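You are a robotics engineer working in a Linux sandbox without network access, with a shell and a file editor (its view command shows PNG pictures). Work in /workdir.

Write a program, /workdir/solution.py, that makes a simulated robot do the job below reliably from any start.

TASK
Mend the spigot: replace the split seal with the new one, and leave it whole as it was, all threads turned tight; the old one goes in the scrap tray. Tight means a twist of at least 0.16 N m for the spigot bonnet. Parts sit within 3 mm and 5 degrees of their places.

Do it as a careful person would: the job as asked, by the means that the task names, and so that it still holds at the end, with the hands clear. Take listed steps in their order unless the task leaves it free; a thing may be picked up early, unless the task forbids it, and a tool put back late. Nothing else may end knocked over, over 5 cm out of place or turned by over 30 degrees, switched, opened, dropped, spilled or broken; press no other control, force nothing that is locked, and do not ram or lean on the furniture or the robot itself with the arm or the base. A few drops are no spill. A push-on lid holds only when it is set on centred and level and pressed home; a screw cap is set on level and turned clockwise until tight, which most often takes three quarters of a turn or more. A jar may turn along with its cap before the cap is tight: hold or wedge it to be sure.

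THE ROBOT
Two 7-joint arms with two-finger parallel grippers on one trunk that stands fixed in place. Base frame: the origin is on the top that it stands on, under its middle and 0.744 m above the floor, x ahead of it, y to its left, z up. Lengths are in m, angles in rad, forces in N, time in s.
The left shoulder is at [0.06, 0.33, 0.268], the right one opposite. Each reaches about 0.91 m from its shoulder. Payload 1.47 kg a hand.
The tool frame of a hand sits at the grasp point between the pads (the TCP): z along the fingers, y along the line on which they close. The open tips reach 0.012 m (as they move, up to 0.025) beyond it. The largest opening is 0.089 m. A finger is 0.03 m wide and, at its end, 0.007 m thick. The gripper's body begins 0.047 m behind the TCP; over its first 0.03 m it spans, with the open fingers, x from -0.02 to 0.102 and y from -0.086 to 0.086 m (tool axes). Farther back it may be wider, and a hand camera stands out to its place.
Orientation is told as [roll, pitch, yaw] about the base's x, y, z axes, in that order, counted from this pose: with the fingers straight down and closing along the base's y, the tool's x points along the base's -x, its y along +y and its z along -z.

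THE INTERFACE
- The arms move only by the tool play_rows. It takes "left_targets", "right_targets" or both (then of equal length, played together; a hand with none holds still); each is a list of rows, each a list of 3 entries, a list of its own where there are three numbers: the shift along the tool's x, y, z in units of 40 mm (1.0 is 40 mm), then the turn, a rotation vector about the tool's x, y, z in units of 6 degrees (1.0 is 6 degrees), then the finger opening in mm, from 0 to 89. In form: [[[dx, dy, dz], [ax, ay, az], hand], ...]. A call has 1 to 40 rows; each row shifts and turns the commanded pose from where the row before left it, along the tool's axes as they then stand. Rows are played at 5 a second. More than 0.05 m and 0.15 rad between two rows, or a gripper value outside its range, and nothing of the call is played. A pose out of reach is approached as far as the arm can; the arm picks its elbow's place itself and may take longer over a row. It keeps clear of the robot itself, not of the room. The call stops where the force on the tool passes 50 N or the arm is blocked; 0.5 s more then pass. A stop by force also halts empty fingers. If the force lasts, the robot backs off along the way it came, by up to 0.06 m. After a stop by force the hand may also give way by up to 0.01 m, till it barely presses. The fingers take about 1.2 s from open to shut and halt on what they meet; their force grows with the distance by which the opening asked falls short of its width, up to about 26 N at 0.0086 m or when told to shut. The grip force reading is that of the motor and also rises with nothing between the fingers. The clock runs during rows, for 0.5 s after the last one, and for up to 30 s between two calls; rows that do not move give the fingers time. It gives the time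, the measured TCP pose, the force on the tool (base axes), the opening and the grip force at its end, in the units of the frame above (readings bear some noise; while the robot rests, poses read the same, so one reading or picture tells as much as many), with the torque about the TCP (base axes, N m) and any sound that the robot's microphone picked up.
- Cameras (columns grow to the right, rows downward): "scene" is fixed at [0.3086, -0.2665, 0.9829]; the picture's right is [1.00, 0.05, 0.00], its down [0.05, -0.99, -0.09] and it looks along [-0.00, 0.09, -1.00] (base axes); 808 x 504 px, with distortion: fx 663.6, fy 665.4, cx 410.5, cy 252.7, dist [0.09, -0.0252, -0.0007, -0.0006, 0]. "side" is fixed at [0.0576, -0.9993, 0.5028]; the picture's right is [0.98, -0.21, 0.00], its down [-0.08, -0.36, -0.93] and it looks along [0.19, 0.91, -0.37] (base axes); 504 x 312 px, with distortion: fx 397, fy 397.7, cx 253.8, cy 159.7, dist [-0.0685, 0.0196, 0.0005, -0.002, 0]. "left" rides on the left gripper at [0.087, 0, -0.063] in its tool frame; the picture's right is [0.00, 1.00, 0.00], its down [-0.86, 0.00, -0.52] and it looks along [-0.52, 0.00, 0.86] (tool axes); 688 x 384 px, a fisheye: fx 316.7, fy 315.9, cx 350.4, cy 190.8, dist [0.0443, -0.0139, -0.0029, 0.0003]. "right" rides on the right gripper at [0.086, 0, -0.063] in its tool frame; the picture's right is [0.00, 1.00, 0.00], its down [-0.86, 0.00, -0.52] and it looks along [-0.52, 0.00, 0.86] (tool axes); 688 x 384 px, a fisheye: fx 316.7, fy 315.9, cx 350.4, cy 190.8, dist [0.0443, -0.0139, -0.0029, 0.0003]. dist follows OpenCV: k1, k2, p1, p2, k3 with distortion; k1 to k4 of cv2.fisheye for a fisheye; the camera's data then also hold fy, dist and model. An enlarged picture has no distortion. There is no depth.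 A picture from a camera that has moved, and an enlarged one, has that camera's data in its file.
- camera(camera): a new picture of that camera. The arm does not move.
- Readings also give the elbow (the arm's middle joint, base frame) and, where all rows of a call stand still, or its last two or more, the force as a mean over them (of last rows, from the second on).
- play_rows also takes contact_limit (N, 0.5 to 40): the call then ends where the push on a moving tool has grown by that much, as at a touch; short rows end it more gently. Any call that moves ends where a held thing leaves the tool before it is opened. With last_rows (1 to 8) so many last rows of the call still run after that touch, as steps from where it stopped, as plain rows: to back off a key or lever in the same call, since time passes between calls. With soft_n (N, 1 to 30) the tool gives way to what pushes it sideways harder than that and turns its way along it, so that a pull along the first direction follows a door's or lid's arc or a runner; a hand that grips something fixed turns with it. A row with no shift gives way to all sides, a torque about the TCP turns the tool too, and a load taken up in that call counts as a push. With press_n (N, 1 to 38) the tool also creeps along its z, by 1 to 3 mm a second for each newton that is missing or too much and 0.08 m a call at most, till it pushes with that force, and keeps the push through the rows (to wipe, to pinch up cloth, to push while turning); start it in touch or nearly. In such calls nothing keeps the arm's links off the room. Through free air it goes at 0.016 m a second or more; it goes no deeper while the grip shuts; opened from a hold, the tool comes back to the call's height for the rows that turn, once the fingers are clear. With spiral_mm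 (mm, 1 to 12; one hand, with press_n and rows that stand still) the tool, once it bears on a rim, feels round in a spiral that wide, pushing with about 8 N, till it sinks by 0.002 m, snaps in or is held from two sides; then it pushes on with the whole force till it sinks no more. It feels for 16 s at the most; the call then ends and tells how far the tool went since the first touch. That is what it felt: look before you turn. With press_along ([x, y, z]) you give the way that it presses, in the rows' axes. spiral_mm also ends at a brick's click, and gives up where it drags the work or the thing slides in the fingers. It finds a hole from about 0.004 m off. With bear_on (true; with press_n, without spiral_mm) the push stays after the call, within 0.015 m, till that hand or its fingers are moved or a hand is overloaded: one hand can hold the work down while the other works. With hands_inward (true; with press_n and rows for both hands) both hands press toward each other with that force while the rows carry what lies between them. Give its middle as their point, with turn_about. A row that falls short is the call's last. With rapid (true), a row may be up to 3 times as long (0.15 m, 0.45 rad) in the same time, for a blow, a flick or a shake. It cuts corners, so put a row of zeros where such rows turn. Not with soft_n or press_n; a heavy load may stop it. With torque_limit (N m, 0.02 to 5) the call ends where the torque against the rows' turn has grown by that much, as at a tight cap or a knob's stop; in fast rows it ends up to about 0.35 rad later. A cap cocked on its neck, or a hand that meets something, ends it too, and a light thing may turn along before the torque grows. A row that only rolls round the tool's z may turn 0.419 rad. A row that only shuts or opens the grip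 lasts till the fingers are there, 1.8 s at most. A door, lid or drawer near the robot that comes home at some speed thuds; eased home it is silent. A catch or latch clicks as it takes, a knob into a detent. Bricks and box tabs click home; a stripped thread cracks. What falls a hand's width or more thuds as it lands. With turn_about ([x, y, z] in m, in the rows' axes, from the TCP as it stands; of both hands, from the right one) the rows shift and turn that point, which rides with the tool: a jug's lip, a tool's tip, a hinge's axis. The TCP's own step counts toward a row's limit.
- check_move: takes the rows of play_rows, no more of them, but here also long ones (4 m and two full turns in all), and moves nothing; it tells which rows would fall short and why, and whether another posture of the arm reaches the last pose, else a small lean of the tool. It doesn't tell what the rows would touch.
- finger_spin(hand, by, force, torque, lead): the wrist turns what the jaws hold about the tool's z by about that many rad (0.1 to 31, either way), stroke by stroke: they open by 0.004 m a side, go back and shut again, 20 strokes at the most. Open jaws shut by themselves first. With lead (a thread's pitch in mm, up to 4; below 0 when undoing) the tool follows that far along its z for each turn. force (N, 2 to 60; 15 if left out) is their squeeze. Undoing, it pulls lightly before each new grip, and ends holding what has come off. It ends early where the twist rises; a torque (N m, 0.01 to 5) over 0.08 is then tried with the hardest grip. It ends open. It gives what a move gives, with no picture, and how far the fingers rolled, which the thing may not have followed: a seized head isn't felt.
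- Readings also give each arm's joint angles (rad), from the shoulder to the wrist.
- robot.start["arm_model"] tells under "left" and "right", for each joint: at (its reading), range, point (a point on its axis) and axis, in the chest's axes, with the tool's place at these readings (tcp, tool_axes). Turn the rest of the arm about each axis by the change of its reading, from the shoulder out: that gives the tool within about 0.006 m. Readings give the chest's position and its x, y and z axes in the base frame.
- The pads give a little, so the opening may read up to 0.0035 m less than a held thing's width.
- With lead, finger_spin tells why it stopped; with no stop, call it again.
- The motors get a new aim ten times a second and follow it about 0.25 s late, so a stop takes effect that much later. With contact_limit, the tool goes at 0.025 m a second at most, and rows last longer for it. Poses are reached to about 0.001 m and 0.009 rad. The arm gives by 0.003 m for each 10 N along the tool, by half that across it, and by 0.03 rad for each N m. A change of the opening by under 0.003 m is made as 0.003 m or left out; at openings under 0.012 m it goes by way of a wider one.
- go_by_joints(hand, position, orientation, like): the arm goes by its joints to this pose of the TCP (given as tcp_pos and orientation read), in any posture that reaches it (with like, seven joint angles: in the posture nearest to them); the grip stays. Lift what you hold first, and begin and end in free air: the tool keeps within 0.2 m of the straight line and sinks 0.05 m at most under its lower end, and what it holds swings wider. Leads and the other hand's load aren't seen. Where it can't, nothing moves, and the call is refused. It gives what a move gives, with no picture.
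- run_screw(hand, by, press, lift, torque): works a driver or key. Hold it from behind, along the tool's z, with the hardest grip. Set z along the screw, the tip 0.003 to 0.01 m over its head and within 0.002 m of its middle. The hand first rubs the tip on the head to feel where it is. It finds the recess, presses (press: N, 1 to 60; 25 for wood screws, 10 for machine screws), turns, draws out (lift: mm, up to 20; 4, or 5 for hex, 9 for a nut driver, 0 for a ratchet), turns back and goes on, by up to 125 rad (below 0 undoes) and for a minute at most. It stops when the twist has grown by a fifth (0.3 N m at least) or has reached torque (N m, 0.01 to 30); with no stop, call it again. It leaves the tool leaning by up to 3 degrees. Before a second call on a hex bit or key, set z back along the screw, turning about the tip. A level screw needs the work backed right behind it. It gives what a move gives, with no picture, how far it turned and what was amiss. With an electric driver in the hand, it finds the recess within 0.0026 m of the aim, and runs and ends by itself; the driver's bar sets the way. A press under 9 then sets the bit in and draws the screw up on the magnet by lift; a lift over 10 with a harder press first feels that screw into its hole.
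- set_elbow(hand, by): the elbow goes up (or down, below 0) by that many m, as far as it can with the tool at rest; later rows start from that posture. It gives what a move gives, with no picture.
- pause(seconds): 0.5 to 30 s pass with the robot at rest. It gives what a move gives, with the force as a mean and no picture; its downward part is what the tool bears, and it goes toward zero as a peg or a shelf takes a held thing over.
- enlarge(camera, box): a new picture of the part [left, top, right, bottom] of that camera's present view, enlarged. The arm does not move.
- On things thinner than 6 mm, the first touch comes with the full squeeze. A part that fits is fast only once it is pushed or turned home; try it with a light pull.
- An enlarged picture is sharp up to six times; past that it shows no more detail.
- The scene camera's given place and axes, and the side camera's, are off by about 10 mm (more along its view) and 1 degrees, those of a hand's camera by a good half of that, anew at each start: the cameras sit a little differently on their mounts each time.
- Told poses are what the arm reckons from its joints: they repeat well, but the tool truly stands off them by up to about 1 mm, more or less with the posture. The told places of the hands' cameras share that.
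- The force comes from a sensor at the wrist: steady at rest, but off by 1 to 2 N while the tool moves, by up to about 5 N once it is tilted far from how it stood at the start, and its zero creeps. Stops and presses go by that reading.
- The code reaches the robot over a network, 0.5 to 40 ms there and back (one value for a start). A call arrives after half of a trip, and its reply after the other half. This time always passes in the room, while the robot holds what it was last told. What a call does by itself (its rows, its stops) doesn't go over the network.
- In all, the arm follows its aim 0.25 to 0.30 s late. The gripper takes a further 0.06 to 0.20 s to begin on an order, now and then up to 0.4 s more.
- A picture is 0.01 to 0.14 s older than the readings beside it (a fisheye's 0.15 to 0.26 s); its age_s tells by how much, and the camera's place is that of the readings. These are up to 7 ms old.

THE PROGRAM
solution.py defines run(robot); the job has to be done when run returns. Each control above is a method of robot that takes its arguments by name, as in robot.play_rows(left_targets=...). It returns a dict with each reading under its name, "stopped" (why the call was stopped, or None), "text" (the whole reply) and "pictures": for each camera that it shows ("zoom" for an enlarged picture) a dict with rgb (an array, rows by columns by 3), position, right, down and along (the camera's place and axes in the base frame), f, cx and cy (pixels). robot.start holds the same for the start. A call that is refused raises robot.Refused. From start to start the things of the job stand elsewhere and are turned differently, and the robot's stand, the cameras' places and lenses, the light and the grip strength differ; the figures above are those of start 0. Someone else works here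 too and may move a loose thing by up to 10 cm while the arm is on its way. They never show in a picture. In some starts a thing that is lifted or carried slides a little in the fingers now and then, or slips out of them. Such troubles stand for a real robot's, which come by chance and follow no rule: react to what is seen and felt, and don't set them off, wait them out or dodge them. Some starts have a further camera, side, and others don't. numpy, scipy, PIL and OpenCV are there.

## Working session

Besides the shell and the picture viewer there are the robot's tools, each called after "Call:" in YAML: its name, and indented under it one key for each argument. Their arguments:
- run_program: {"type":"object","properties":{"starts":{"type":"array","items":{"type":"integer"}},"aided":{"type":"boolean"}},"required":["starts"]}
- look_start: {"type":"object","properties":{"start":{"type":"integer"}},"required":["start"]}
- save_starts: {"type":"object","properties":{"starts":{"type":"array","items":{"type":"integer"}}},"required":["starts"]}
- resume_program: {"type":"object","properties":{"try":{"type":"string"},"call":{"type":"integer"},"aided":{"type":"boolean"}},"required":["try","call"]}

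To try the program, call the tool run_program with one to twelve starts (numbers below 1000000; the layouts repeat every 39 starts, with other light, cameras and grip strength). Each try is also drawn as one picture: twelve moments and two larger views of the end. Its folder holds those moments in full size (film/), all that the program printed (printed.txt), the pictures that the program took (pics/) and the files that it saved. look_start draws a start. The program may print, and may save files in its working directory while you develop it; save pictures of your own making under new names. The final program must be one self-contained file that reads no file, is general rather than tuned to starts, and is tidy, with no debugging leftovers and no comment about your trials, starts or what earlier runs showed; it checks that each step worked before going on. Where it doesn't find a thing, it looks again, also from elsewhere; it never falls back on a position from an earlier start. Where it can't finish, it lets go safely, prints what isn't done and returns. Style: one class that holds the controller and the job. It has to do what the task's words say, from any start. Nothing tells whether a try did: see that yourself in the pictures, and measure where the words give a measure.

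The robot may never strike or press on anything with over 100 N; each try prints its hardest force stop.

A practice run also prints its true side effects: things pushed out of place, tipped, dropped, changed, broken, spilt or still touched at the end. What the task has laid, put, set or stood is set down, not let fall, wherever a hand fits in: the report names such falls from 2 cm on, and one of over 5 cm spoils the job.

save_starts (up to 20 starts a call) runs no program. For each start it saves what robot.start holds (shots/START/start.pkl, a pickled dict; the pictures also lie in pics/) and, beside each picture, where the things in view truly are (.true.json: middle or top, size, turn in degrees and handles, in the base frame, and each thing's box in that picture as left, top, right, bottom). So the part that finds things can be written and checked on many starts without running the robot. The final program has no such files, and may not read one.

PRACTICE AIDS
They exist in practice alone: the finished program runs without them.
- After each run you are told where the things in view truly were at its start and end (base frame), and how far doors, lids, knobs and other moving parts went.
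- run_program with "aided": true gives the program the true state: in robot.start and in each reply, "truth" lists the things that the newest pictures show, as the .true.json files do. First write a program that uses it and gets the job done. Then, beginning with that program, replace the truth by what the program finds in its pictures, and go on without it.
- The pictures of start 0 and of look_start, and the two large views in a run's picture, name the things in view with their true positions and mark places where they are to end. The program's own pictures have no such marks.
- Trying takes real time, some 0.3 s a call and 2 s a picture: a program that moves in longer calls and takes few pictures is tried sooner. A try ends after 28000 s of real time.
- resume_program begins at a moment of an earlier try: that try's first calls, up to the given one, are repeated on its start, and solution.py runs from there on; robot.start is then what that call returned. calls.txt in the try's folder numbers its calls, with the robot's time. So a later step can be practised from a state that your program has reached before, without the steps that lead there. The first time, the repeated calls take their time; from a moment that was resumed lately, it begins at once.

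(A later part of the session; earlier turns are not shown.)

```bash
cd /workdir && sed -n 1,480p dev/p2.py
```

```text
# ---------------------------------------------------------------- controller and job

class SpigotMender:
    """Drives one arm at a time. A step that goes wrong raises RuntimeError and is tried afresh.

    A stance is a tool pose as (x, y, z, swivel, lean about x, lean about y); the swivel is the
    hand's turn about the vertical, counted from the middle of the wrist's range.
    """

    def __init__(self, robot):
        self.robot = robot
        self.readings = dict(robot.start)
        self.shoulders = {hand: np.add(arm["point"][1], robot.start["chest position"])
                          for hand, arm in robot.start["arm_model"].items() if hand in ("left", "right")}
        self.mounts, self.lens = {}, None
        self.hand, self.flipped, self.aim, self.opening = None, False, None, None
        self.zero_force, self.table = np.zeros(3), 0.0
        self.poses = {}
        self.held, self.in_hand = None, None
        self.cells, self.bare, self.room = None, None, None
        self.lever_heading, self.setbacks = None, 0
        self.overviews = self.first_views()

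    # ------------------------------------------------------------ talking to the robot

    def call(self, control, **arguments):
        try:
            reply = getattr(self.robot, control)(**arguments)
        except self.robot.Refused as refusal:
            raise RuntimeError(f"{control} was refused: {refusal}") from None
        self.readings.update(reply)
        return reply

    def read(self, reading):
        return np.array(self.readings[f"{self.hand}_{reading}"])

    def tool(self):
        turn = Rotation.from_euler("xyz", self.read("orientation")).as_rotvec()
        return frame(self.read("tcp_pos"), turn) @ np.diag([-1, 1, -1, 1])

    def rows(self, poses):
        steps = inv([self.aim, *poses[:-1]]) @ poses
        turns = Rotation.from_matrix(steps[:, :3, :3]).as_rotvec(degrees=True)
        return {f"{self.hand}_targets": [[(step[:3, 3] / 0.04).tolist(), (turn / 6).tolist(), 1000 * self.opening]
                                         for step, turn in zip(steps, turns)]}

    def play(self, poses, **limit):
        """Moves through the poses and comes to rest. Returns whether the given limit ended it."""
        for first in range(0, len(poses), 38):
            part = list(poses[first:first + 38])
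            reply = self.call("play_rows", **self.rows(part + 2 * part[-1:]), **limit)
            stopped = reply["stopped"] or ("out of reach" if "out of reach" in reply["text"] else "")
            self.aim = moved(self.tool(), -GIVE * self.read("ft_force")) if stopped else part[-1]
            if self.held and ("left the tool" in stopped or self.read("finger_gap") < 0.6 * PARTS[self.held].width):
                name, self.held = self.held, None
                self.poses[name] = frame([*self.aim[:2, 3], self.table])
                raise RuntimeError(f"the {name} slipped out of the fingers")
            if stopped:
                if limit and "asked" in stopped:
                    return True
                raise RuntimeError(stopped)
        return False

    def correct_aim(self):
        """In free air, notes the force's zero and draws the reckoned aim toward the measured pose."""
        self.zero_force = self.read("ft_force")
        offset = inv(self.aim) @ self.tool()
        shift = offset[:3, 3] - 0.7 * np.clip(offset[:3, 3], -0.0006, 0.0006)
        self.aim = self.aim @ frame(shift, 0.4 * Rotation.from_matrix(offset[:3, :3]).as_rotvec())

    def push(self, height, most):
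        """Pushes or pulls straight toward a height, till the tool is there or the force is reached.

        The loaded arm also bends sideways, which would jam a fit, so the aim gives way to side loads.
        """
        way = np.sign(height - self.tool()[2, 3])
        for _ in range(45):
            force, left = self.read("ft_force") - self.zero_force, way * (height - self.tool()[2, 3])
            spare = most + way * force[2]
            if left < 0.0005 or spare < 0:
                return
            step = min(0.001 + 0.004 * ramp(norm(force[:2]), 7, 3), left + 0.001, (spare + 3) * 2 * GIVE)
            self.line(moved(self.aim, 1.4 * GIVE * force * [1, 1, 0] + way * step * UP), 0.003)

    def line(self, goal, step=0.02, **options):
        """Moves straight to a nearby pose, by this many metres a row."""
        shift = goal[:3, 3] - self.aim[:3, 3]
        turn = Rotation.from_matrix(goal[:3, :3] @ self.aim[:3, :3].T).as_rotvec()
        count = int(max(norm(shift) / step, norm(turn) / 0.12)) + 1
        return self.play([moved(self.aim, shift * i / count, turn * i / count)
                          for i in range(1, count + 1)], **options)

    def set_fingers(self, opening):
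        if opening != self.opening:
            self.opening = opening
            self.play([self.aim])

    def reachable_rows(self, poses):
        """How many of the poses the arm can go through, one after the other, from where it is."""
        short = re.search(r"fall short: rows? (\d+)", self.call("check_move", **self.rows(poses))["text"])
        return int(short.group(1)) - 1 if short else len(poses)

    # ------------------------------------------------------------ choosing poses and ways

    def poses_of(self, stances):
        stances = np.atleast_2d(stances)
        headings = bearing(stances[:, :3] - self.shoulders[self.hand]) + stances[:, 3] + np.pi * self.flipped
        leans = Rotation.from_rotvec(np.c_[stances[:, 4:], np.zeros(len(stances))])
        poses = np.tile(np.eye(4), (len(stances), 1, 1))
        poses[:, :3, :3] = (leans * Rotation.from_rotvec(np.outer(headings, UP))).as_matrix() * [1, -1, -1]
        poses[:, :3, 3] = stances[:, :3]
        return poses

    def stances_of(self, poses):
        poses = np.reshape(poses, (-1, 4, 4))
        leans = unit(np.cross(-UP, poses[:, :3, 2])) * np.arccos(np.clip(-poses[:, 2, 2:3], -1, 1))
        headings = bearing(Rotation.from_rotvec(-leans).apply(poses[:, :3, 0]))
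        swivels = headings - bearing(poses[:, :3, 3] - self.shoulders[self.hand]) - np.pi * self.flipped
        return np.c_[poses[:, :3, 3], wrap(swivels), leans[:, :2]]

    def swivel(self):
        return self.stances_of(self.aim)[0, 3]

    def hand_balls(self):
        """The hand, its camera and what it holds as balls (x, y, z, radius) in the tool frame."""
        gap = PARTS[self.held].width if self.held else self.opening
        half, tip = gap / 2, tip_reach(gap)
        side = [(0.009, half + 0.004, tip - 0.006, 0.007), (-0.009, half + 0.004, tip - 0.006, 0.007),
                (0, half + 0.006, tip - 0.028, 0.017), (0, half + 0.014, -0.028, 0.017),
                (0, 0.045 + half / 2, -0.06, 0.02), (0, 0.02, -0.1, 0.034)]
        balls = side + [(x, -y, z, r) for x, y, z, r in side]
        balls += [(0.085, 0, -0.067, 0.02), (0.058, 0, -0.095, 0.016),
                  (0, 0, -0.135, 0.04), (0, 0, -0.19, 0.04), (0, 0, -0.25, 0.042)]
        if self.held:
            part = PARTS[self.held]
            balls.append((*carry(self.in_hand, 0.011 * UP), part.radius + 0.003))
        return np.array(balls)

    def posts(self, ignore=()):
        """The robot's stand and the known things as upright cylinders (x, y, radius, height)."""
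        posts = [(*shoulder[:2], 0.078, 0.4) for shoulder in self.shoulders.values()]
        posts += [(0, 0, 0.055, 0.16), (-0.03, 0, 0.035, 1.0)]
        for name, pose in self.poses.items():
            if name in ignore or name == self.held:
                continue
            if name == "spigot":
                spots = [(0, 0, 0.015), (0.03, 0, 0.012), (0.06, 0, 0.017), (0.058, 0.02, 0.01), (0.058, -0.02, 0.01)]
                posts += [(*carry(pose, (x, y, 0))[:2], r, RIM) for x, y, r in spots["neck" in ignore:]]
            elif name == "tray":
                wall = circle(24) / abs(circle(24)).max(1, keepdims=True) * [0.041, 0.051, 0]
                posts += [(*p[:2], 0.005, 0.021) for p in carry(pose, wall)]
            else:
                part = PARTS[name]
                ends = carry(pose, np.outer([0.011, part.height - 0.008], UP))
                posts += [(*p[:2], part.radius, max(p[2] - self.table + 0.008, 2 * part.radius)) for p in ends]
        return np.array(posts)

    def clearance(self, poses, ignore=()):
        """Least distance of the hand from the posts, and from what may stand on unseen table."""
        balls, posts = self.hand_balls(), self.posts(ignore)
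        points = np.einsum("nij,mj->nmi", poses[:, :3, :3], balls[:, :3]) + poses[:, None, :3, 3]
        heights = points[..., 2] - self.table
        beside = norm(points[..., None, :2] - posts[:, :2], axis=-1) - posts[:, 2]
        above = heights[..., None] - posts[:, 3]
        gaps = np.where((beside > 0) & (above > 0), np.hypot(beside, above), np.maximum(beside, above)).min(-1)
        gaps = np.minimum(gaps, np.where(balls[:, 2] < -0.02, heights, 1.0))
        slope = (2 * self.look_up(self.room, points) + heights) / 5 ** 0.5  # as steep as a leaning board
        gaps = np.minimum(gaps, np.maximum(slope, heights - 0.27))
        return (gaps - balls[:, 3]).min(1)

    def strain(self, poses, ignore=()):
        """How awkward each pose is: about 1 where the hand would touch or the arm fall short."""
        poses = np.reshape(poses, (-1, 4, 4))
        along = poses[:, :3, 2]
        wrist = poses[:, :3, 3] - 0.247 * along - self.shoulders[self.hand]
        outward = unit(wrist - along * (wrist * along).sum(1, keepdims=True))
        stretch = norm(wrist + (0.076 if self.flipped else -0.076) * outward, axis=1)
        swivel = abs(self.stances_of(poses)[:, 3])
        cramp = stretch - 0.5 if self.flipped else 0.26 - norm(wrist[:, :2], axis=1)
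        excesses = [1 - self.clearance(poses, ignore) / 0.025, (stretch - 0.605) / 0.04, cramp / 0.03,
                    (swivel - (1.9 if self.flipped else 2.4)) / 0.45]
        return (np.maximum(excesses, 0) ** 2).sum(0)

    def ways(self, start, goal):
        """Lists of stances to pass on the way, the plainest first."""
        yield []
        lowest = self.table + TRAVEL
        detours = [0 * UP, *0.05 * circle(8), *0.11 * circle(8), *0.2 * circle(8)]
        for level in (lowest, max(lowest, start[2], goal[2]), lowest + 0.14):
            a, b = (np.r_[stance[:2], max(stance[2], level), stance[3:]] for stance in (start, goal))
            yield [a, b]
            for detour in detours:
                hub = (a[:3] + b[:3]) / 2 + detour
                yield [a, np.r_[hub, a[3:]], np.r_[hub, b[3:]], b]

    def travel(self, goal, then=()):
        """Goes through free air to the goal, if the poses in then can follow. Returns whether it did."""
        start, end = self.stances_of([self.aim, goal])
        bearable = max(0.4, self.strain([self.aim, goal]).max() + 0.05)
        paths = []
        for way in self.ways(start, end):
            legs = [np.linspace(a, b, int(max(norm(b[:3] - a[:3]) / 0.035, self.angle(a, b) / 0.125)) + 2)[1:]
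                    for a, b in zip([start, *way], [*way, end])]
            path = self.poses_of(np.vstack(legs))
            excess = max(0.0, self.strain(path).max() - bearable)
            paths.append((excess + len(path) / 300, path))
            if excess == 0 and len(paths) <= 2:
                break
        for _, path in sorted(paths, key=lambda pair: pair[0])[:3]:
            trial = [*path[::-(1 + len(path) // 36)][::-1], *then]
            if self.reachable_rows(trial) == len(trial):
                self.play(path)
                self.correct_aim()
                return True
        return False

    def angle(self, a, b):
        """Upper bound on how fast the tool turns between two stances, as an angle for the whole leg."""
        headings = np.unwrap(bearing(np.linspace(a[:3], b[:3], 21) - self.shoulders[self.hand]))
        return abs(20 * np.diff(headings) + b[3] - a[3]).max() + norm(b[4:] - a[4:])

    def approach(self, goals, costs=0.0, lift=0.0, ignore=()):
        """Goes to lift above the easiest of the goal poses that the arm can reach; returns that goal."""
        goals = np.array(goals)
        above = frame(lift * UP) @ goals
        stances = self.stances_of(goals)
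        costs = costs + np.maximum(self.strain(goals, ignore), self.strain(above, ignore))
        costs += 0.02 * abs(stances[:, 3] - self.swivel())
        costs += 0.15 * (self.setbacks > 1) * np.cos(stances[:, 3] + 2.4 * self.setbacks)  # from another side
        for _ in range(min(10, len(goals))):
            best = costs.argmin()
            if self.clearance(goals[[best]], ignore)[0] > -0.015 and self.travel(above[best], [goals[best]]):
                return goals[best]
            costs += np.exp(-norm((stances - stances[best]) / [0.03, 0.03, 0.03, 0.5, 0.15, 0.15], axis=1))
            costs[best] = np.inf
        raise RuntimeError("the arm finds no free way to the place")

    def rise(self, height=TRAVEL):
        """Lifts the tool straight up to this height above the table, or as far as the arm goes."""
        lift = self.table + height - self.aim[2, 3]
        if lift > 0.002:
            path = [moved(self.aim, z * UP) for z in np.linspace(0, lift, int(lift / 0.015) + 2)[1:]]
            self.play(path[:self.reachable_rows(path)])
            self.correct_aim()

    # ------------------------------------------------------------ choosing the arm

    def select(self, hand, flipped=False):
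        self.hand, self.flipped = hand, flipped
        self.aim, self.opening = self.tool(), float(np.clip(self.read("finger_gap"), 0, 0.089))

    def take_posture(self, radius, azimuth, joints):
        self.rise(0.38)
        place = self.shoulders[self.hand][:2] + radius * np.array([np.cos(azimuth), np.sin(azimuth)])
        pose = self.poses_of([*place, 0.39, 0, 0, 0])[0] @ np.diag([-1, 1, -1, 1])
        self.call("go_by_joints", hand=self.hand, position=pose[:3, 3].tolist(), like=joints,
                  orientation=Rotation.from_matrix(pose[:3, :3]).as_euler("xyz").tolist())
        self.aim = self.tool()

    def choose_arm(self, *names):
        """Readies the arm and wrist posture that work best at these things, and parks the other arm.

        Returns whether that was a change. A flipped wrist reaches close to the arm's own base.
        """
        points = [self.poses[name][:3, 3] + {"spigot": 0.1, "bonnet": 0.027}.get(name, 0.055) * UP
                  for name in names if name in self.poses]
        before = self.hand, self.flipped, self.opening
        costs = {}
        for self.hand, self.flipped, self.opening in product(self.shoulders, (False, True), [0.04]):
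            effort = 0.9 * self.flipped - 1.8 * (before[:2] == (self.hand, self.flipped))
            for point in points:
                poses, leans = self.poses_over(point, 0.0)
                effort += (self.strain(poses, [*PARTS, "neck", "tray"]) + 6 * leans).min()
            costs[self.hand, self.flipped] = effort
        self.hand, self.flipped, self.opening = before
        hand, flipped = min(costs, key=costs.get)
        if (hand, flipped) == before[:2]:
            return False
        other = "left" if hand == "right" else "right"
        self.select(other)
        if min(norm((point - self.shoulders[other])[:2]) for point in points) < 0.4:
            self.take_posture(0.52, 1.41 * np.sign(self.shoulders[other][1]), [1.6, -0.2, -3.0, 1.3, 0, 1.64, 0])
        elif min(norm((point - self.aim[:3, 3])[:2]) for point in points) < 0.65:
            self.take_posture(0.32, 0.0, [0, -0.5, 0, 2.0, 0, 1.64, 0])
        self.select(hand, flipped)
        if flipped:
            self.take_posture(0.28, 0.0, [0, 0, 0, 1.6, 3.0, -1.54, 0])
        elif abs(self.read("joint angles")[[2, 4]]).max() > 2:
            self.take_posture(0.32, 0.0, [0, -0.5, 0, 2.0, 0, 1.64, 0])
        return True

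    # ------------------------------------------------------------ looking

    def look(self, point=None, width=0.0):
        """A new view from the working hand; enlarged to a width about a point, if given."""
        mount = self.mounts.get(self.hand, np.eye(4))
        if point is None:
            view = self.lens = make_view(self.call("camera", camera=self.hand)["pictures"][self.hand], mount)
            view.on_tool = inv(self.tool()) @ view.pose
            self.chart(view)
        else:
            local = carry(inv(self.tool() @ self.lens.on_tool), point)
            half = np.clip(0.5 * width * self.lens.focal[0] / norm(local), 70, self.lens.size[1] / 2)
            middle = np.clip(project(self.lens, local), half, self.lens.size - half)
            box = np.r_[middle - half, middle + half].round().astype(int).tolist()
            picture = self.call("enlarge", camera=self.hand, box=box)["pictures"]["zoom"]
            view = make_view(picture, mount, self.lens.green)
        view.fingers = finger_shape(self.read("finger_gap")), self.tool()
        return view

    def chart(self, view):
        """Notes where the view shows bare table, and how far each place is from unknown things."""
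        steep = unit(view.pose[:3, 3] - self.cells)[..., 2] > 0.45
        self.bare |= steep & (colour_of(view, self.cells, GREEN) > 0.6)
        known = self.bare.copy()
        discs = [(shoulder, 0.115) for shoulder in self.shoulders.values()] + [(0 * UP, 0.08)]
        for name, pose in self.poses.items():
            discs.append((carry(pose, (0.027 * (name == "spigot"), 0, 0)), 0.035 if name in PARTS else 0.085))
        for centre, radius in discs:
            known |= norm(self.cells[..., :2] - centre[:2], axis=-1) < radius
        known = cv2.medianBlur(known.astype(np.uint8), 5)
        self.room = 0.005 * (distance_transform_edt(known) - distance_transform_edt(1 - known))

    def look_up(self, chart, points):
        indices = (points[..., :2] - self.cells[0, 0, :2]) / 0.005
        return map_coordinates(chart, np.moveaxis(indices, -1, 0), order=1, mode="nearest")

    def poses_over(self, point, distance):
        """Tool poses that point at a place from this distance, and how much each leans."""
        leans = [(0, 0), *0.17 * circle(8)[:, :2], *0.35 * circle(12)[:, :2], *0.52 * circle(12)[:, :2]]
        stances = np.array([[*point, swivel, *lean] for swivel in np.linspace(-2.8, 2.8, 17) for lean in leans])
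        return self.poses_of(stances) @ frame(-distance * UP), norm(stances[:, 4:], axis=1)

    def hover(self, point, distance, unlike=()):
        """Brings the hand over a place, if it can with a swivel unlike the given ones. Returns its swivel."""
        poses, leans = self.poses_over(point, distance)
        swivels = self.stances_of(poses)[:, 3]
        costs = 2 * leans + sum(0.5 * np.exp(-abs(wrap(swivels - other))) for other in unlike)
        return self.stances_of(self.approach(poses, costs))[0, 3]

    def in_front(self, view, name):
        """What may hide the named thing in a view, as (model, pose in the camera's frame)."""
        things = [(SHAPES["spigot"], self.poses["spigot"]), view.fingers]
        if self.held not in (None, name):
            things.append((SHAPES[self.held], self.tool() @ self.in_hand))
        if "bonnet" not in (self.held, name):
            things.append((SHAPES["bonnet"], self.poses["bonnet"]))
        return [(model, inv(view.pose) @ pose) for model, pose in things]

    def measure(self, name, view, pose, spread, axes=np.eye(4)):
        """Refines a pose by shifts and turns along the given axes. Returns it and how well it fits."""
        model, others, to_camera = SHAPES[name], self.in_front(view, name), inv(view.pose)

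        def place(x):
            return moved(pose, axes[:3, :3] @ x[:3], axes[:3, :3] @ x[3:])

        x, share = fit_edges([view], lambda x, _: [(model, to_camera @ place(x), 1)] + [(*o, 0) for o in others],
                             np.maximum(spread, 1e-6), model.spacing * np.array([2, 1.4, 1, 0.7, 0.4]))
        seen = to_camera @ place(x)
        colours = outline_scores(view, model, seen, np.zeros((1, 3)), 0.0012, others)[0]
        shown = in_picture(view, project(view, carry(seen, model.points[visible_edges(model, seen, others)[0]])))
        whole = shown.sum() / max(1, len(visible_edges(model, seen)[0]))
        return place(x), float(share * ramp(colours, 0, 0.2) * ramp(whole, 0, 0.8 if name in PARTS else 0.5))

    def spot_spigot(self, view, centre, radius):
        """The spigot's rough pose, by its red lever on a dark body over a pale plate; or None."""
        rests = [frame(BONNET.home * UP, angle * UP) for angle in angles(6) / 2]
        levers = []
        for _, pose in spot(view, SHAPES["bonnet"], rests, centre, radius, 12):
            if all(norm(pose[:3, 3] - other[:3, 3]) > 0.02 for other in levers):
                levers.append(pose)
        shifts, to_camera = grid(0.002, 0.004, 0.004, 0), inv(view.pose)
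        best, found = 0.19, None
        for lever, angle in product(levers[:5], angles(48)):
            pose = frame(lever[:3, 3] - BONNET.home * UP, angle * UP)
            scores = outline_scores(view, SHAPES["spigot"], to_camera @ pose, shifts @ view.pose[:3, :3], 0.003,
                                    [(SHAPES["bonnet"], to_camera @ lever)])
            if scores.max() > best:
                best, found = scores.max(), moved(pose, shifts[scores.argmax()])
        return found

    def first_views(self):
        """Views in which to seek the spigot: those of the start, then new ones with the arms swung about."""
        for camera in ("scene", "left", "right", "side"):
            if camera in self.robot.start["pictures"]:
                yield make_view(self.robot.start["pictures"][camera])
        for azimuth, hand in product((0.0, 0.9, -0.7), self.shoulders):
            self.select(hand)
            side = np.sign(self.shoulders[hand][1])
            self.take_posture(0.32, azimuth * side, [-azimuth, -0.5, 0, 2.0, 0, 1.64, 0])
            for camera in ("scene", hand):
                yield make_view(self.call("camera", camera=camera)["pictures"][camera])

    def find_spigot(self):
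        for view in self.overviews:
            pose = self.spot_spigot(view, np.array([0.2, 0, self.table]), 1.2)
            if pose is not None:
                break
        else:
            raise RuntimeError("no camera shows the spigot")
        self.hand = None
        self.poses = {"spigot": pose, "bonnet": moved(pose, BONNET.home * UP)}
        self.cells = (pose[:3, 3] + grid(0.005, 0.6, 0.6, 0)).reshape(241, 241, 3)
        self.bare = np.zeros(self.cells.shape[:2], bool)
        for name in ("tray", "new seal"):
            found = spot(view, SHAPES[name], self.rests(name), pose[:3, 3], 0.3, 30 if name in PARTS else 3)
            if found and found[0][0] > 0.2:
                self.poses[name] = found[0][1]
        self.chart(view)

    def calibrate_on_fingers(self):
        """A first measure of how the hand camera sits, from where it shows the fingers."""
        self.look()
        view = self.look(self.aim[:3, 3], 0.13)
        (model, tool), shifts = view.fingers, grid(0.0015, 0.018, 0.018, 0.027)
        pose = inv(view.told) @ tool
        pose = moved(pose, shifts[outline_scores(view, model, pose, shifts, 0.001).argmax()])
        x, share = fit_edges([view], lambda x, _: [(model, moved(pose, x), 1)], [0.005] * 3,
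                             (0.003, 0.002, 0.001, 0.0006))
        if share > 0.22:
            self.mounts[self.hand] = inv(view.told) @ tool @ inv(moved(pose, x))

    def measure_spigot(self):
        """Fits the spigot, and with it the hand camera's mount, to close views from several sides."""
        self.set_fingers(0.056)
        centre = self.poses["spigot"][:3, 3]
        self.hover(centre + 0.1 * UP, 0.19)
        self.calibrate_on_fingers()
        capped = self.on_spigot("bonnet")
        if self.lever_heading is None:
            pose = self.spot_spigot(self.look(), centre, 0.1)
            if pose is None:
                raise RuntimeError("the hand camera does not show the spigot")
            self.poses.update(spigot=pose, bonnet=moved(pose, BONNET.home * UP))
        spigot, bonnet = self.poses["spigot"], self.poses["bonnet"]
        views, swivels = [], []
        for _ in range(3):
            swivels.append(self.hover(spigot[:3, 3] + 0.1 * UP, 0.09, swivels))
            self.look()
            views.append(self.look(spigot[:3, 3] + 0.1 * UP, 0.21))

        def place(x):
            return moved(spigot, x[6:9], x[9] * UP), moved(bonnet, x[6:9], (x[9] + x[10]) * UP)

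        def arrange(x, view):
            to_camera = inv(view.pose @ frame(x[:3], x[3:6]))
            things = [*zip([SHAPES["spigot"], SHAPES["bonnet"]][:1 + capped], place(x)), view.fingers]
            return [(model, to_camera @ pose, 1) for model, pose in things]

        doubt = 0.01 if self.lever_heading is None else 0.00003
        x, share = fit_edges(views, arrange, [0.003] * 3 + [0.01] * 3 + [0.01, 0.01, doubt, 0.1, 0.05],
                             (0.008, 0.006, 0.004, 0.003, 0.002, 0.001, 0.0007, 0.0007))
        if share < 0.5:
            raise RuntimeError("the spigot's edges do not fit its model")
        self.mounts[self.hand] = inv(views[0].told) @ views[0].pose @ frame(x[:3], x[3:6])
        self.poses["spigot"] = place(x)[0]
        self.table = self.cells[..., 2] = self.poses["spigot"][2, 3]
        if capped:
            self.poses["bonnet"] = place(x)[1]
        if self.lever_heading is None:
            self.lever_heading = bearing(self.poses["bonnet"][:3, 0])

    def on_spigot(self, name):
        offset = self.poses[name][:3, 3] - self.poses["spigot"][:3, 3]
        return bool(norm(offset[:2]) < 0.012 and offset[2] > 0.04)

    def in_tray(self, point):
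        return "tray" in self.poses and bool((abs(carry(inv(self.poses["tray"]), point)[:2]) < (0.04, 0.05)).all())

    def floor(self, point):
        """Height of the table, or of the tray's floor or the spigot's plate, under a point."""
        x, y, _ = carry(inv(self.poses["spigot"]), point)
        return self.table + 0.004 * (self.in_tray(point) or (-0.03 < x < 0.085 and abs(y) < 0.044))

    def rests(self, name, fallen=False):
        """The ways in which a thing can stand, or lie, on a level top."""
        if not fallen:
            headings = {"tray": angles(12) / 2, "bonnet": angles(16)}.get(name, [0.0])
            return [frame(turn=heading * UP) for heading in headings]
```

```bash
cd /workdir && sed -n 480,1000p dev/p2.py
```

```text
            return [frame(turn=heading * UP) for heading in headings]
        if name == "bonnet":
            sides = [frame(height * UP, (0, tilt, 0)) @ frame(turn=roll * UP)
                     for height, tilt in ((0.02, np.pi / 2), (0.026, 1.95)) for roll in (0, np.pi / 2)]
        else:
            sides = [frame(0.0095 * UP, (0, 1.505, 0))]
        return [frame(turn=angle * UP) @ side for angle in angles(24) for side in sides]

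    def sightings(self, name, view, centre, radius, expected):
        """Poses (with how well they fit, the best first) at which a view shows a loose thing."""
        def refine(pose):
            turnable = pose[2, 2] < 0.7 or "seal" not in name
            if name in PARTS:
                lowest = carry(pose, SHAPES[name].points)[:, 2].min()
                pose = moved(pose, (self.floor(carry(pose, 0.012 * UP)) - lowest) * UP)
            return self.measure(name, view, pose, [0.005, 0.005, 0, 0, 0, 0.2 * turnable])[::-1]

        found = [refine(pose) for pose in expected]
        centre = np.r_[centre[:2], self.table]
        for fallen in (False, True)[:1 + (name in PARTS)]:
            if all(fit < 0.8 for fit, _ in found):
                count = (12 if fallen else 40) if name == "new seal" else 4
                guesses = spot(view, SHAPES[name], self.rests(name, fallen), centre, radius, count)
                found += [refine(pose) for _, pose in guesses[:6]]
        return sorted(found, key=lambda pair: -pair[0])

    def confirm(self, name, pose):
        """Notes the thing's pose if an enlarged picture shows it about there. Returns whether it does."""
        model = SHAPES[name]
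        mark = carry(pose, model.mark)
        view = self.look(mark, 0.1 + model.mark_size)
        fit, pose = self.sightings(name, view, mark, 0.03 + model.mark_size / 2, [pose])[0]
        found = fit > (0.6 if name in PARTS else 0.48)
        if found:
            self.poses[name] = pose
        return found

    def sight(self, name, centre):
        """Looks for a thing around a place, from where the hand is. Returns whether it was found."""
        view, last = self.look(), self.poses.get(name)
        fitted = last is not None and self.on_spigot(name)
        if fitted and self.shows_on_spigot(name, view):
            return True
        tried = []
        for fit, pose in self.sightings(name, view, centre, 0.3, [] if fitted or last is None else [last]):
            mark = carry(pose, SHAPES[name].mark)
            if fit > 0.35 and len(tried) < 3 and all(norm(mark - other) > 0.02 for other in tried):
                tried.append(mark)
                if self.confirm(name, pose):
                    return True
        dropped_there = last is not None and norm((last - self.poses["spigot"])[:2, 3]) < 0.03
        if dropped_there and self.shows_on_spigot(name, view):
            self.poses[name] = moved(self.poses["spigot"], PARTS[name].home * UP)
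            return True
        return False

    def shows_on_spigot(self, name, view):
        height, span = (0.125, 0.01) if name == "bonnet" else (RIM, 0.006)
        points = self.poses["spigot"][:3, 3] + height * UP + grid(0.001, span, span, 0)
        return colour_of(view, points, SHAPES[name].colour).mean() > 0.25

    def shows_in_tray(self):
        """Whether the hand camera shows the split seal's colour inside the tray."""
        points = carry(self.poses["tray"], grid(0.001, 0.04, 0.05, 0) + 0.015 * UP)
        return colour_of(self.look(), points, TAN).mean() > 0.02

    def locate(self, name):
        """Finds a thing anew: where it was last seen, then from higher up, then all around."""
        spigot, held = self.poses["spigot"][:3, 3], self.held
        last = np.r_[self.poses.get(name, self.poses["spigot"])[:2, 3], self.table]
        around = [p for p in np.vstack([last + 0.15 * circle(5), last + 0.33 * circle(8)])
                  if self.look_up(self.room, p[None])[0] > 0]
        swivels = []
        for point, height in [(last, 0.2), (last, 0.3), (spigot, 0.3)] + [(p, 0.26) for p in around]:
            try:
                swivels.append(self.hover(point, height, swivels[-2:]))
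            except RuntimeError:
                if self.held != held:
                    raise
            if self.sight(name, point):
                return
        raise RuntimeError(f"the {name} is nowhere to be seen")

    def get_ready(self, name, *places):
        """Finds a part, with the arm that suits both it and the places where it is needed."""
        self.locate(name)
        if self.choose_arm(name, *places):
            self.measure_spigot()
            self.locate(name)

    # ------------------------------------------------------------ picking and placing

    def grips(self, name, leans=(0,)):
        """Tool poses that take the part as it stands or lies, and how far each is off the part's axis."""
        pose, part = self.poses[name], PARTS[name]
        lying = pose[2, 2] < 0.7
        headings = bearing(pose[:3, 2]) + angles(2) if lying else bearing(pose[:3, 0]) + angles(48)
        poses, slants = [], []
        for heading, lean in product(headings, np.radians(leans)):
            turn = frame(turn=heading * UP) @ DOWNWARD @ frame(turn=(0, lean, 0))
            slant = np.arccos(np.clip(-turn[:3, 2] @ pose[:3, 2], -1, 1))
            tips = carry(pose, ((part.tips_lying if lying else part.tips) + 0.015 * np.sin(slant)) * UP)
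            if lying:
                tips[2] = self.floor(tips) + 0.003 + 0.015 * abs(np.sin(lean))
            poses.append(moved(turn, tips) @ frame(-tip_reach(part.width) * UP))
            slants.append(slant)
        return np.array(poses), np.array(slants)

    def lower(self, goal):
        if self.line(goal, 0.005, contact_limit=6):
            raise RuntimeError("the hand touched something on its way down")

    def close_on(self, name):
        self.set_fingers(0.0)
        if abs(self.read("finger_gap") - PARTS[name].width) > 0.004:
            raise RuntimeError(f"the fingers did not close on the {name}")
        self.held, self.in_hand = name, inv(self.tool()) @ self.poses[name]
        self.in_hand[1, 3] = 0.0

    def release(self):
        """Opens the fingers just clear of the part, where it is."""
        if abs(self.aim - self.tool())[2, 3] > 0.003:
            self.line(self.tool())  # unbends the arm, so that it does not spring
        if self.held:
            self.poses[self.held], self.held = self.tool() @ self.in_hand, None
        self.set_fingers(min(0.089, round(float(self.read("finger_gap")) + 0.016, 3)))

    def pick_up(self, name, cost):
        """Takes a loose part, once a close look confirms its place; cost(poses, slants) rates the grips."""
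        part = PARTS[name]
        ends = np.outer([0, part.height], UP)
        self.set_fingers(part.width + 0.02)
        for _ in range(3):
            before = carry(self.poses[name], ends)
            leans = [0, 8, -8, 15, -15, 22, -22] if self.poses[name][2, 2] > 0.7 else range(-60, 61, 10)
            goals, slants = self.grips(name, leans)
            goal = self.approach(goals, cost(goals, slants), part.height - part.tips + 0.025, [name])
            if not self.confirm(name, self.poses[name]):
                break
            shifts = carry(self.poses[name], ends) - before
            if norm(shifts, axis=1).max() < 0.003:
                self.lower(moved(goal, shifts.mean(0)))
                self.close_on(name)
                return self.rise()
        raise RuntimeError(f"the {name} is no longer where it was")

    def check_hold(self):
        """Looks whether the part has slid down in the fingers, and allows for it. Returns how far."""
        tool = self.tool()
        pose = tool @ self.in_hand
        view = self.look(carry(pose, PARTS[self.held].height / 2 * UP), 0.11)
        fits = [self.measure(self.held, view, moved(pose, -slide * UP), [0.0001, 0.001, 0.003, 0, 0, 0], tool)
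                for slide in (0, 0.003, 0.006, 0.009, 0.012)]
        seen, fit = max(fits, key=lambda pair: pair[1])
        slide = pose[2, 3] - seen[2, 3]
        slide *= slide > 0.0015 and fit > 0.12
        self.in_hand = inv(tool) @ moved(pose, -slide * UP)
        return slide

    def fetch(self, name, most_slant, cost=lambda goals: 0.0):
        """Takes a part for the spigot; one that lies, or can only be taken aslant, is first stood elsewhere."""
        for _ in range(4):
            self.pick_up(name, lambda goals, slants: cost(goals) + 3 * slants)
            if -self.in_hand[2, 2] > np.cos(most_slant):
                return
            self.put_on_table()
            self.get_ready(name, "spigot", "spigot")
        raise RuntimeError(f"the {name} cannot be taken from above")

    def holds_at(self, point, rest=np.eye(4)):
        """Tool poses that rest the held part on a point in this way, turned to all headings."""
        return np.array([frame(point, angle * UP) for angle in angles(48)]) @ rest @ inv(self.in_hand)

    def loose_holds_at(self, point):
        """Tool poses that rest the held part on a point whichever way up, and how much each leans."""
        poses, leans = self.poses_over(point, 0.0)
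        for pose in poses:
            outline = carry(pose @ self.in_hand, SHAPES[self.held].points[::5])
            pose[:3, 3] += point - np.r_[outline[:, :2].mean(0), outline[:, 2].min()]
        return poses, leans

    def set_down(self, goal):
        """Lowers the held part till it touches, lets go and lifts the hand."""
        self.lower(moved(goal, 0.018 * UP))
        if not self.line(moved(goal, -0.01 * UP), 0.0015, contact_limit=3):
            raise RuntimeError(f"the {self.held} met nothing to stand on")
        self.release()
        self.rise()

    def free_spots(self):
        """Places on the bare table near the spigot with room around them, the best first."""
        points = self.cells[::3, ::3].reshape(-1, 3)
        points = points[norm(points - self.poses["spigot"][:3, 3], axis=1) < 0.35]
        posts = self.posts()
        space = np.minimum(self.look_up(0.005 * distance_transform_edt(self.bare), points),
                           (norm(points[:, None, :2] - posts[:, :2], axis=2) - posts[:, 2]).min(1))
        points, space = points[space > 0.03], space[space > 0.03]
        costs = norm(points - self.poses["spigot"][:3, 3], axis=1) + 12 * np.maximum(0.075 - space, 0)
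        for swivel in np.linspace(-1.9, 1.9, 5):
            stances = np.c_[points + 0.027 * UP, np.tile([swivel, 0, 0], (len(points), 1))]
            costs += 0.2 * np.minimum(self.strain(self.poses_of(stances)), 1.5)
        spots = []
        for point in points[np.argsort(costs)]:
            if all(norm(point - other) > 0.04 for other in spots):
                spots.append(point)
        return spots[:6]

    def put_on_table(self):
        """Stands the held part on a spot that the hand camera shows to be bare.

        A part held well aslant may be let go a little tipped, for it rights itself; or else laid down.
        """
        axis = unit(np.cross(self.in_hand[2, :3], -UP))
        tips = [0.0, 0.13, 0.26] if -self.in_hand[2, 2] < 0.85 else [0.0]
        rests = [frame(PARTS[self.held].radius * np.sin(tip) * UP, tip * axis) for tip in tips]
        for point in self.free_spots():
            standing = np.vstack([self.holds_at(point, rest) for rest in rests])
            lying, leans = self.loose_holds_at(point)
            costs = np.r_[1.5 * np.repeat(tips, len(standing) // len(tips)), 2 + leans]
            goal = self.approach([*standing, *lying], costs, 0.09)
            view = self.look()
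            pixels = project(view, carry(inv(view.pose), point + grid(0.004, 0.024, 0.024, 0)))
            if (colour_at(view, pixels, GREEN) + ~in_picture(view, pixels)).mean() > 0.7:
                return self.set_down(goal)
        raise RuntimeError(f"there is no free place for the {self.held}")

    def put_in_tray(self):
        for _ in range(4):
            self.locate("tray")
            tray = self.poses["tray"]
            goals, leans = self.loose_holds_at(carry(tray, 0.004 * UP))
            goal = self.approach(goals, 2 * leans, 0.06)
            if self.confirm("tray", tray) and norm((self.poses["tray"] - tray)[:3, 3]) < 0.01:
                return self.set_down(goal)
        raise RuntimeError("the tray is no longer where it was")

    # ------------------------------------------------------------ working at the spigot

    def foot_height(self):
        return (self.tool() @ self.in_hand)[2, 3] - self.table

    def swivel_range(self):
        """The swivels between which the open hand can turn where it is."""
        stance, ends = self.stances_of(self.aim)[0], []
        opening, self.opening = self.opening, 0.058
        for way in (-1, 1):
            swivels = stance[3] + way * np.arange(0, max(0.1, 2.6 - way * stance[3]), 0.15)
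            poses = self.poses_of([np.r_[stance[:3], swivel, stance[4:]] for swivel in swivels])
            gaps = self.clearance(poses, [*PARTS, "spigot"])
            count = min(self.reachable_rows(poses), np.cumprod(gaps >= min(0.0, gaps[0])).sum())
            ends.append(swivels[max(0, count - 2)])
        self.opening = opening
        return ends

    def spin(self, angle, step=0.35, **limit):
        """Turns the hand about the spigot's axis, anticlockwise; a held bonnet follows its thread."""
        count = int(abs(angle) / step) + 1
        axis = frame(self.poses["spigot"][:3, 3])
        lead = PITCH / TURN * UP * (self.held is not None)
        return self.play([axis @ frame(lead * a, a * UP) @ inv(axis) @ self.aim
                          for a in np.linspace(0, angle, count + 1)[1:]], **limit)

    def regrip_bonnet(self, swivel):
        """Lets go of the bonnet, turns back to this swivel and takes hold again."""
        if self.held:
            self.release()
        self.spin(swivel - self.swivel())
        self.correct_aim()
        height = self.poses["bonnet"][2, 3] + BONNET.tips + tip_reach(BONNET.width)
        self.line(self.poses_of([*self.poses["spigot"][:2, 3], height, self.swivel(), 0, 0])[0])
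        self.close_on("bonnet")

    def feel_axis(self):
        """Corrects the spigot's place by where a grip on one of its parts has drawn the hand."""
        tool, spigot = self.tool(), self.poses["spigot"]
        across = tool[:3, 1] * [1, 1, 0]
        self.poses["spigot"] = moved(spigot, 0.6 * across * np.clip(across @ (tool - spigot)[:3, 3], -0.003, 0.003))

    def reach_for(self, name):
        """Puts the open fingers around a part that is on the spigot, where the hand has most room to turn."""
        part, ignore = PARTS[name], [*PARTS, "neck"]
        self.poses[name][:2, 3] = self.poses["spigot"][:2, 3]
        self.set_fingers(part.width + 0.016)
        goals = self.grips(name)[0]
        costs = gaussian_filter(np.minimum(self.strain(goals, ignore), 1), 5, mode="wrap")
        self.lower(self.approach(goals, costs, part.height - part.tips + 0.015, ignore))

    def reach_for_turning(self):
        self.reach_for("bonnet")
        low, high = self.swivel_range()
        if high - low < 0.25:
            raise RuntimeError("the hand has no room to turn")
        return low, high

    def press_stem(self, force):
        """Presses shut fingers on the seal in the neck. Returns how far above its seat it then is."""
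        self.set_fingers(0.0)
        top = self.poses["spigot"][:3, 3] + (SEAL.home + SEAL.height + tip_reach(0.0)) * UP
        poses, leans = self.poses_over(top, 0.0)
        goal = self.approach(poses[leans == 0], 0.0, 0.035, [*PARTS, "neck"])
        if not self.line(moved(goal, -0.008 * UP), 0.002, contact_limit=3):
            raise RuntimeError("there is no seal in the neck")
        if force:
            self.push(top[2] - 0.004, force)
            self.line(self.tool())
        height = self.tool()[2, 3] - top[2]
        self.rise(0.16)
        return height

    def feel_height(self):
        """Corrects all heights, and with them the hand camera's, by a touch on the seated split seal."""
        error = np.clip(self.press_stem(0), -0.004, 0.004)
        self.poses = {name: moved(pose, error * UP) for name, pose in self.poses.items()}
        self.poses["split seal"] = moved(self.poses["spigot"], SEAL.home * UP)
        self.table = self.cells[..., 2] = self.table + error
        self.mounts[self.hand] = self.mounts[self.hand] @ frame(-error * self.lens.on_tool[2, :3])

    def pull_seal(self, name):
        self.poses[name] = moved(self.poses["spigot"], (SEAL.home + self.press_stem(0)) * UP)
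        self.reach_for(name)
        self.close_on(name)
        self.feel_axis()
        self.push(self.aim[2, 3] + RIM - self.foot_height(), PRESS)
        if self.foot_height() < RIM - 0.003:
            raise RuntimeError(f"the {name} does not come out")
        self.rise()

    def enter(self, goal):
        """Sets the held part into or over the neck, feeling for the way in, and leaves it lightly pressed."""
        goal = moved(goal, self.check_hold() * UP)
        above = (RIM + 0.009 + self.table - (goal @ self.in_hand)[2, 3]) * UP
        for offset in [0 * UP, *0.0013 * circle(6)]:
            self.lower(moved(goal, offset + above))
            self.line(moved(goal, offset - 0.006 * UP), 0.001, contact_limit=5)
            self.push(goal[2, 3] - 0.006, 8)
            self.line(self.tool())
            if self.foot_height() < RIM - 0.002:
                return self.push(goal[2, 3] - 0.006, 3)
            self.line(moved(goal, offset + above))
        raise RuntimeError(f"the {self.held} does not pass the spigot's rim")

    def unscrew(self):
        low, high = self.reach_for_turning()
        for _ in range(int(5 * TURN / (high - low)) + 1):
            self.regrip_bonnet(low)
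            self.feel_axis()
            self.spin(high - low)
            if not self.line(moved(self.aim, 0.008 * UP), 0.001, contact_limit=7):
                return self.rise()
            self.feel_axis()
        raise RuntimeError("the bonnet does not come off its thread")

    def tighten(self):
        """Turns the held bonnet clockwise: briskly while it is loose, then in small steps till it is tight."""
        low, high = self.swivel_range()
        zero, first = self.read("torque")[2], min(0.8, self.swivel() - low)
        self.spin(-first)
        self.release()
        if high - low < 1.2:
            self.rise()
            low, high = self.reach_for_turning()
        left, snug, twists = THREAD - first, False, []
        while left > -2 * TURN and len(twists) < 40:
            if not self.held or self.swivel() < low + 0.03:
                self.regrip_bonnet(min(high, low + 1.0) if snug else high)
            before = self.swivel()
            if snug:
                self.spin(-0.03)
            else:
                angle, step = (left - 1.0, 0.35) if left > 1.05 else (1.8, 0.05)
                snug = self.spin(-min(angle, before - low), step, torque_limit=0.2)
                self.feel_axis()
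            left -= before - self.swivel()
            twist = self.read("torque")[2] - zero
            snug = snug or twist > 0.1
            twists += [twist] if snug else []
            if twist > FIRM or twist > TIGHT and (left < 0.015 or np.sum(np.array(twists) > TIGHT) > 10):
                return
        raise RuntimeError("the bonnet does not get tight")

    # ------------------------------------------------------------ the job

    def survey(self):
        if self.lever_heading is None:
            self.find_spigot()
            self.choose_arm("new seal", "tray", "spigot", "spigot", "spigot")
        self.measure_spigot()
        self.get_ready("new seal", "tray", "spigot", "spigot", "spigot")

    def take_off_bonnet(self):
        self.locate("bonnet")
        if self.on_spigot("bonnet"):
            self.unscrew()
            self.put_on_table()

    def scrap_split_seal(self):
        name = "split seal"
        if name not in self.poses:
            self.feel_height()
        self.locate("tray")
        if self.on_spigot(name) or not self.shows_in_tray():
            self.get_ready(name, "tray")
            if self.on_spigot(name):
                self.pull_seal(name)
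            else:
                self.pick_up(name, lambda goals, _: 3 * np.arccos(np.clip(-goals[:, 2, 2], -1, 1)))
            self.put_in_tray()
            self.locate("tray")
            if not self.shows_in_tray():
                raise RuntimeError("the split seal is not in the tray")

    def seat_new_seal(self):
        name = "new seal"
        self.get_ready(name, "spigot", "spigot")
        if not self.on_spigot(name):
            self.fetch(name, 0.42)
            seat = self.poses["spigot"][:3, 3] + SEAL.home * UP
            self.enter(self.approach(self.holds_at(seat), 0.0, 0.06, ["neck"]))
            self.push(self.holds_at(seat)[0, 2, 3] + 0.002, PRESS)
            if self.foot_height() > RIM - 0.015:
                raise RuntimeError("the new seal does not go into the neck")
            self.release()
            self.rise(0.16)
        if all(self.press_stem(force) > 0.002 for force in (20, PRESS)):
            self.pull_seal(name)
            raise RuntimeError("the new seal does not go home")

    def screw_on_bonnet(self):
        name = "bonnet"
        self.get_ready(name, "spigot", "spigot")
        if self.on_spigot(name):  # left there loose or askew
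            self.take_off_bonnet()
            self.locate(name)

        def start():
            """Where to set the bonnet on, so that its lever ends as it was."""
            return frame(self.poses["spigot"][:3, 3] + THREAD_START * UP, (self.lever_heading + THREAD) * UP)

        self.fetch(name, 0.05, lambda goals: self.strain(start() @ inv(self.poses[name]) @ goals, [*PARTS, "neck"]))
        self.enter(self.approach([start() @ inv(self.in_hand)], 0.0, 0.05, [*PARTS, "neck"]))
        self.tighten()
        self.release()
        self.rise(0.2)
        self.check_bonnet()

    def check_bonnet(self):
        home = frame(self.poses["spigot"][:3, 3] + BONNET.home * UP, self.lever_heading * UP)
        view = self.look(carry(home, 0.02 * UP), 0.15)
        seen, fit = max((self.measure("bonnet", view, home @ turn, [0, 0, 0.004, 0, 0, 0.2])
                         for turn in self.rests("bonnet")), key=lambda pair: pair[1])
        error = inv(home) @ seen
        if fit < 0.5 or error[2, 3] > 0.003 or abs(bearing(error[:3, 0])) > np.radians(5):
            raise RuntimeError("the bonnet does not sit as it did before")

    def let_go(self):
        """Leaves the hand empty and above the work. A part that is fast on the spigot stays there."""
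        if self.held:
            self.line(self.tool())
            if self.foot_height() > RIM or not self.line(moved(self.aim, 0.02 * UP), 0.002, contact_limit=4):
                self.rise()
                self.put_on_table()
        if self.opening == 0:
            self.release()
        if self.hand:
            self.rise()

    def withdraw(self):
        """Takes the hand clear of the work. A part that found no better place is set down where it is."""
        if self.held:
            self.line(moved(self.aim, -self.foot_height() * UP), 0.003, contact_limit=3)
            self.release()
        if self.hand:
            self.rise(0.3)

    def attempt(self, tries, *actions):
        """Runs the actions, afresh after any trouble. Returns whether they went through."""
        for self.setbacks in range(tries):
            try:
                for action in actions:
                    action()
                return True
            except RuntimeError as trouble:
                print(f"Trouble: {trouble}")
        return False

    def run(self):
        steps = [("find the spigot and the new seal", self.survey),
                 ("take the bonnet off", self.take_off_bonnet),
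                 ("put the split seal in the scrap tray", self.scrap_split_seal),
                 ("seat the new seal", self.seat_new_seal),
                 ("screw the bonnet on tight", self.screw_on_bonnet),
                 ("see that the split seal is still in the tray", self.scrap_split_seal)]
        while steps and self.attempt(6, self.let_go, steps[0][1]):
            steps.pop(0)
        self.attempt(2, self.let_go)
        self.attempt(2, self.withdraw)
        print("Not done: " + "; ".join(what for what, _ in steps) if steps else "The spigot is mended.")


def run(robot):
    SpigotMender(robot).run()
```

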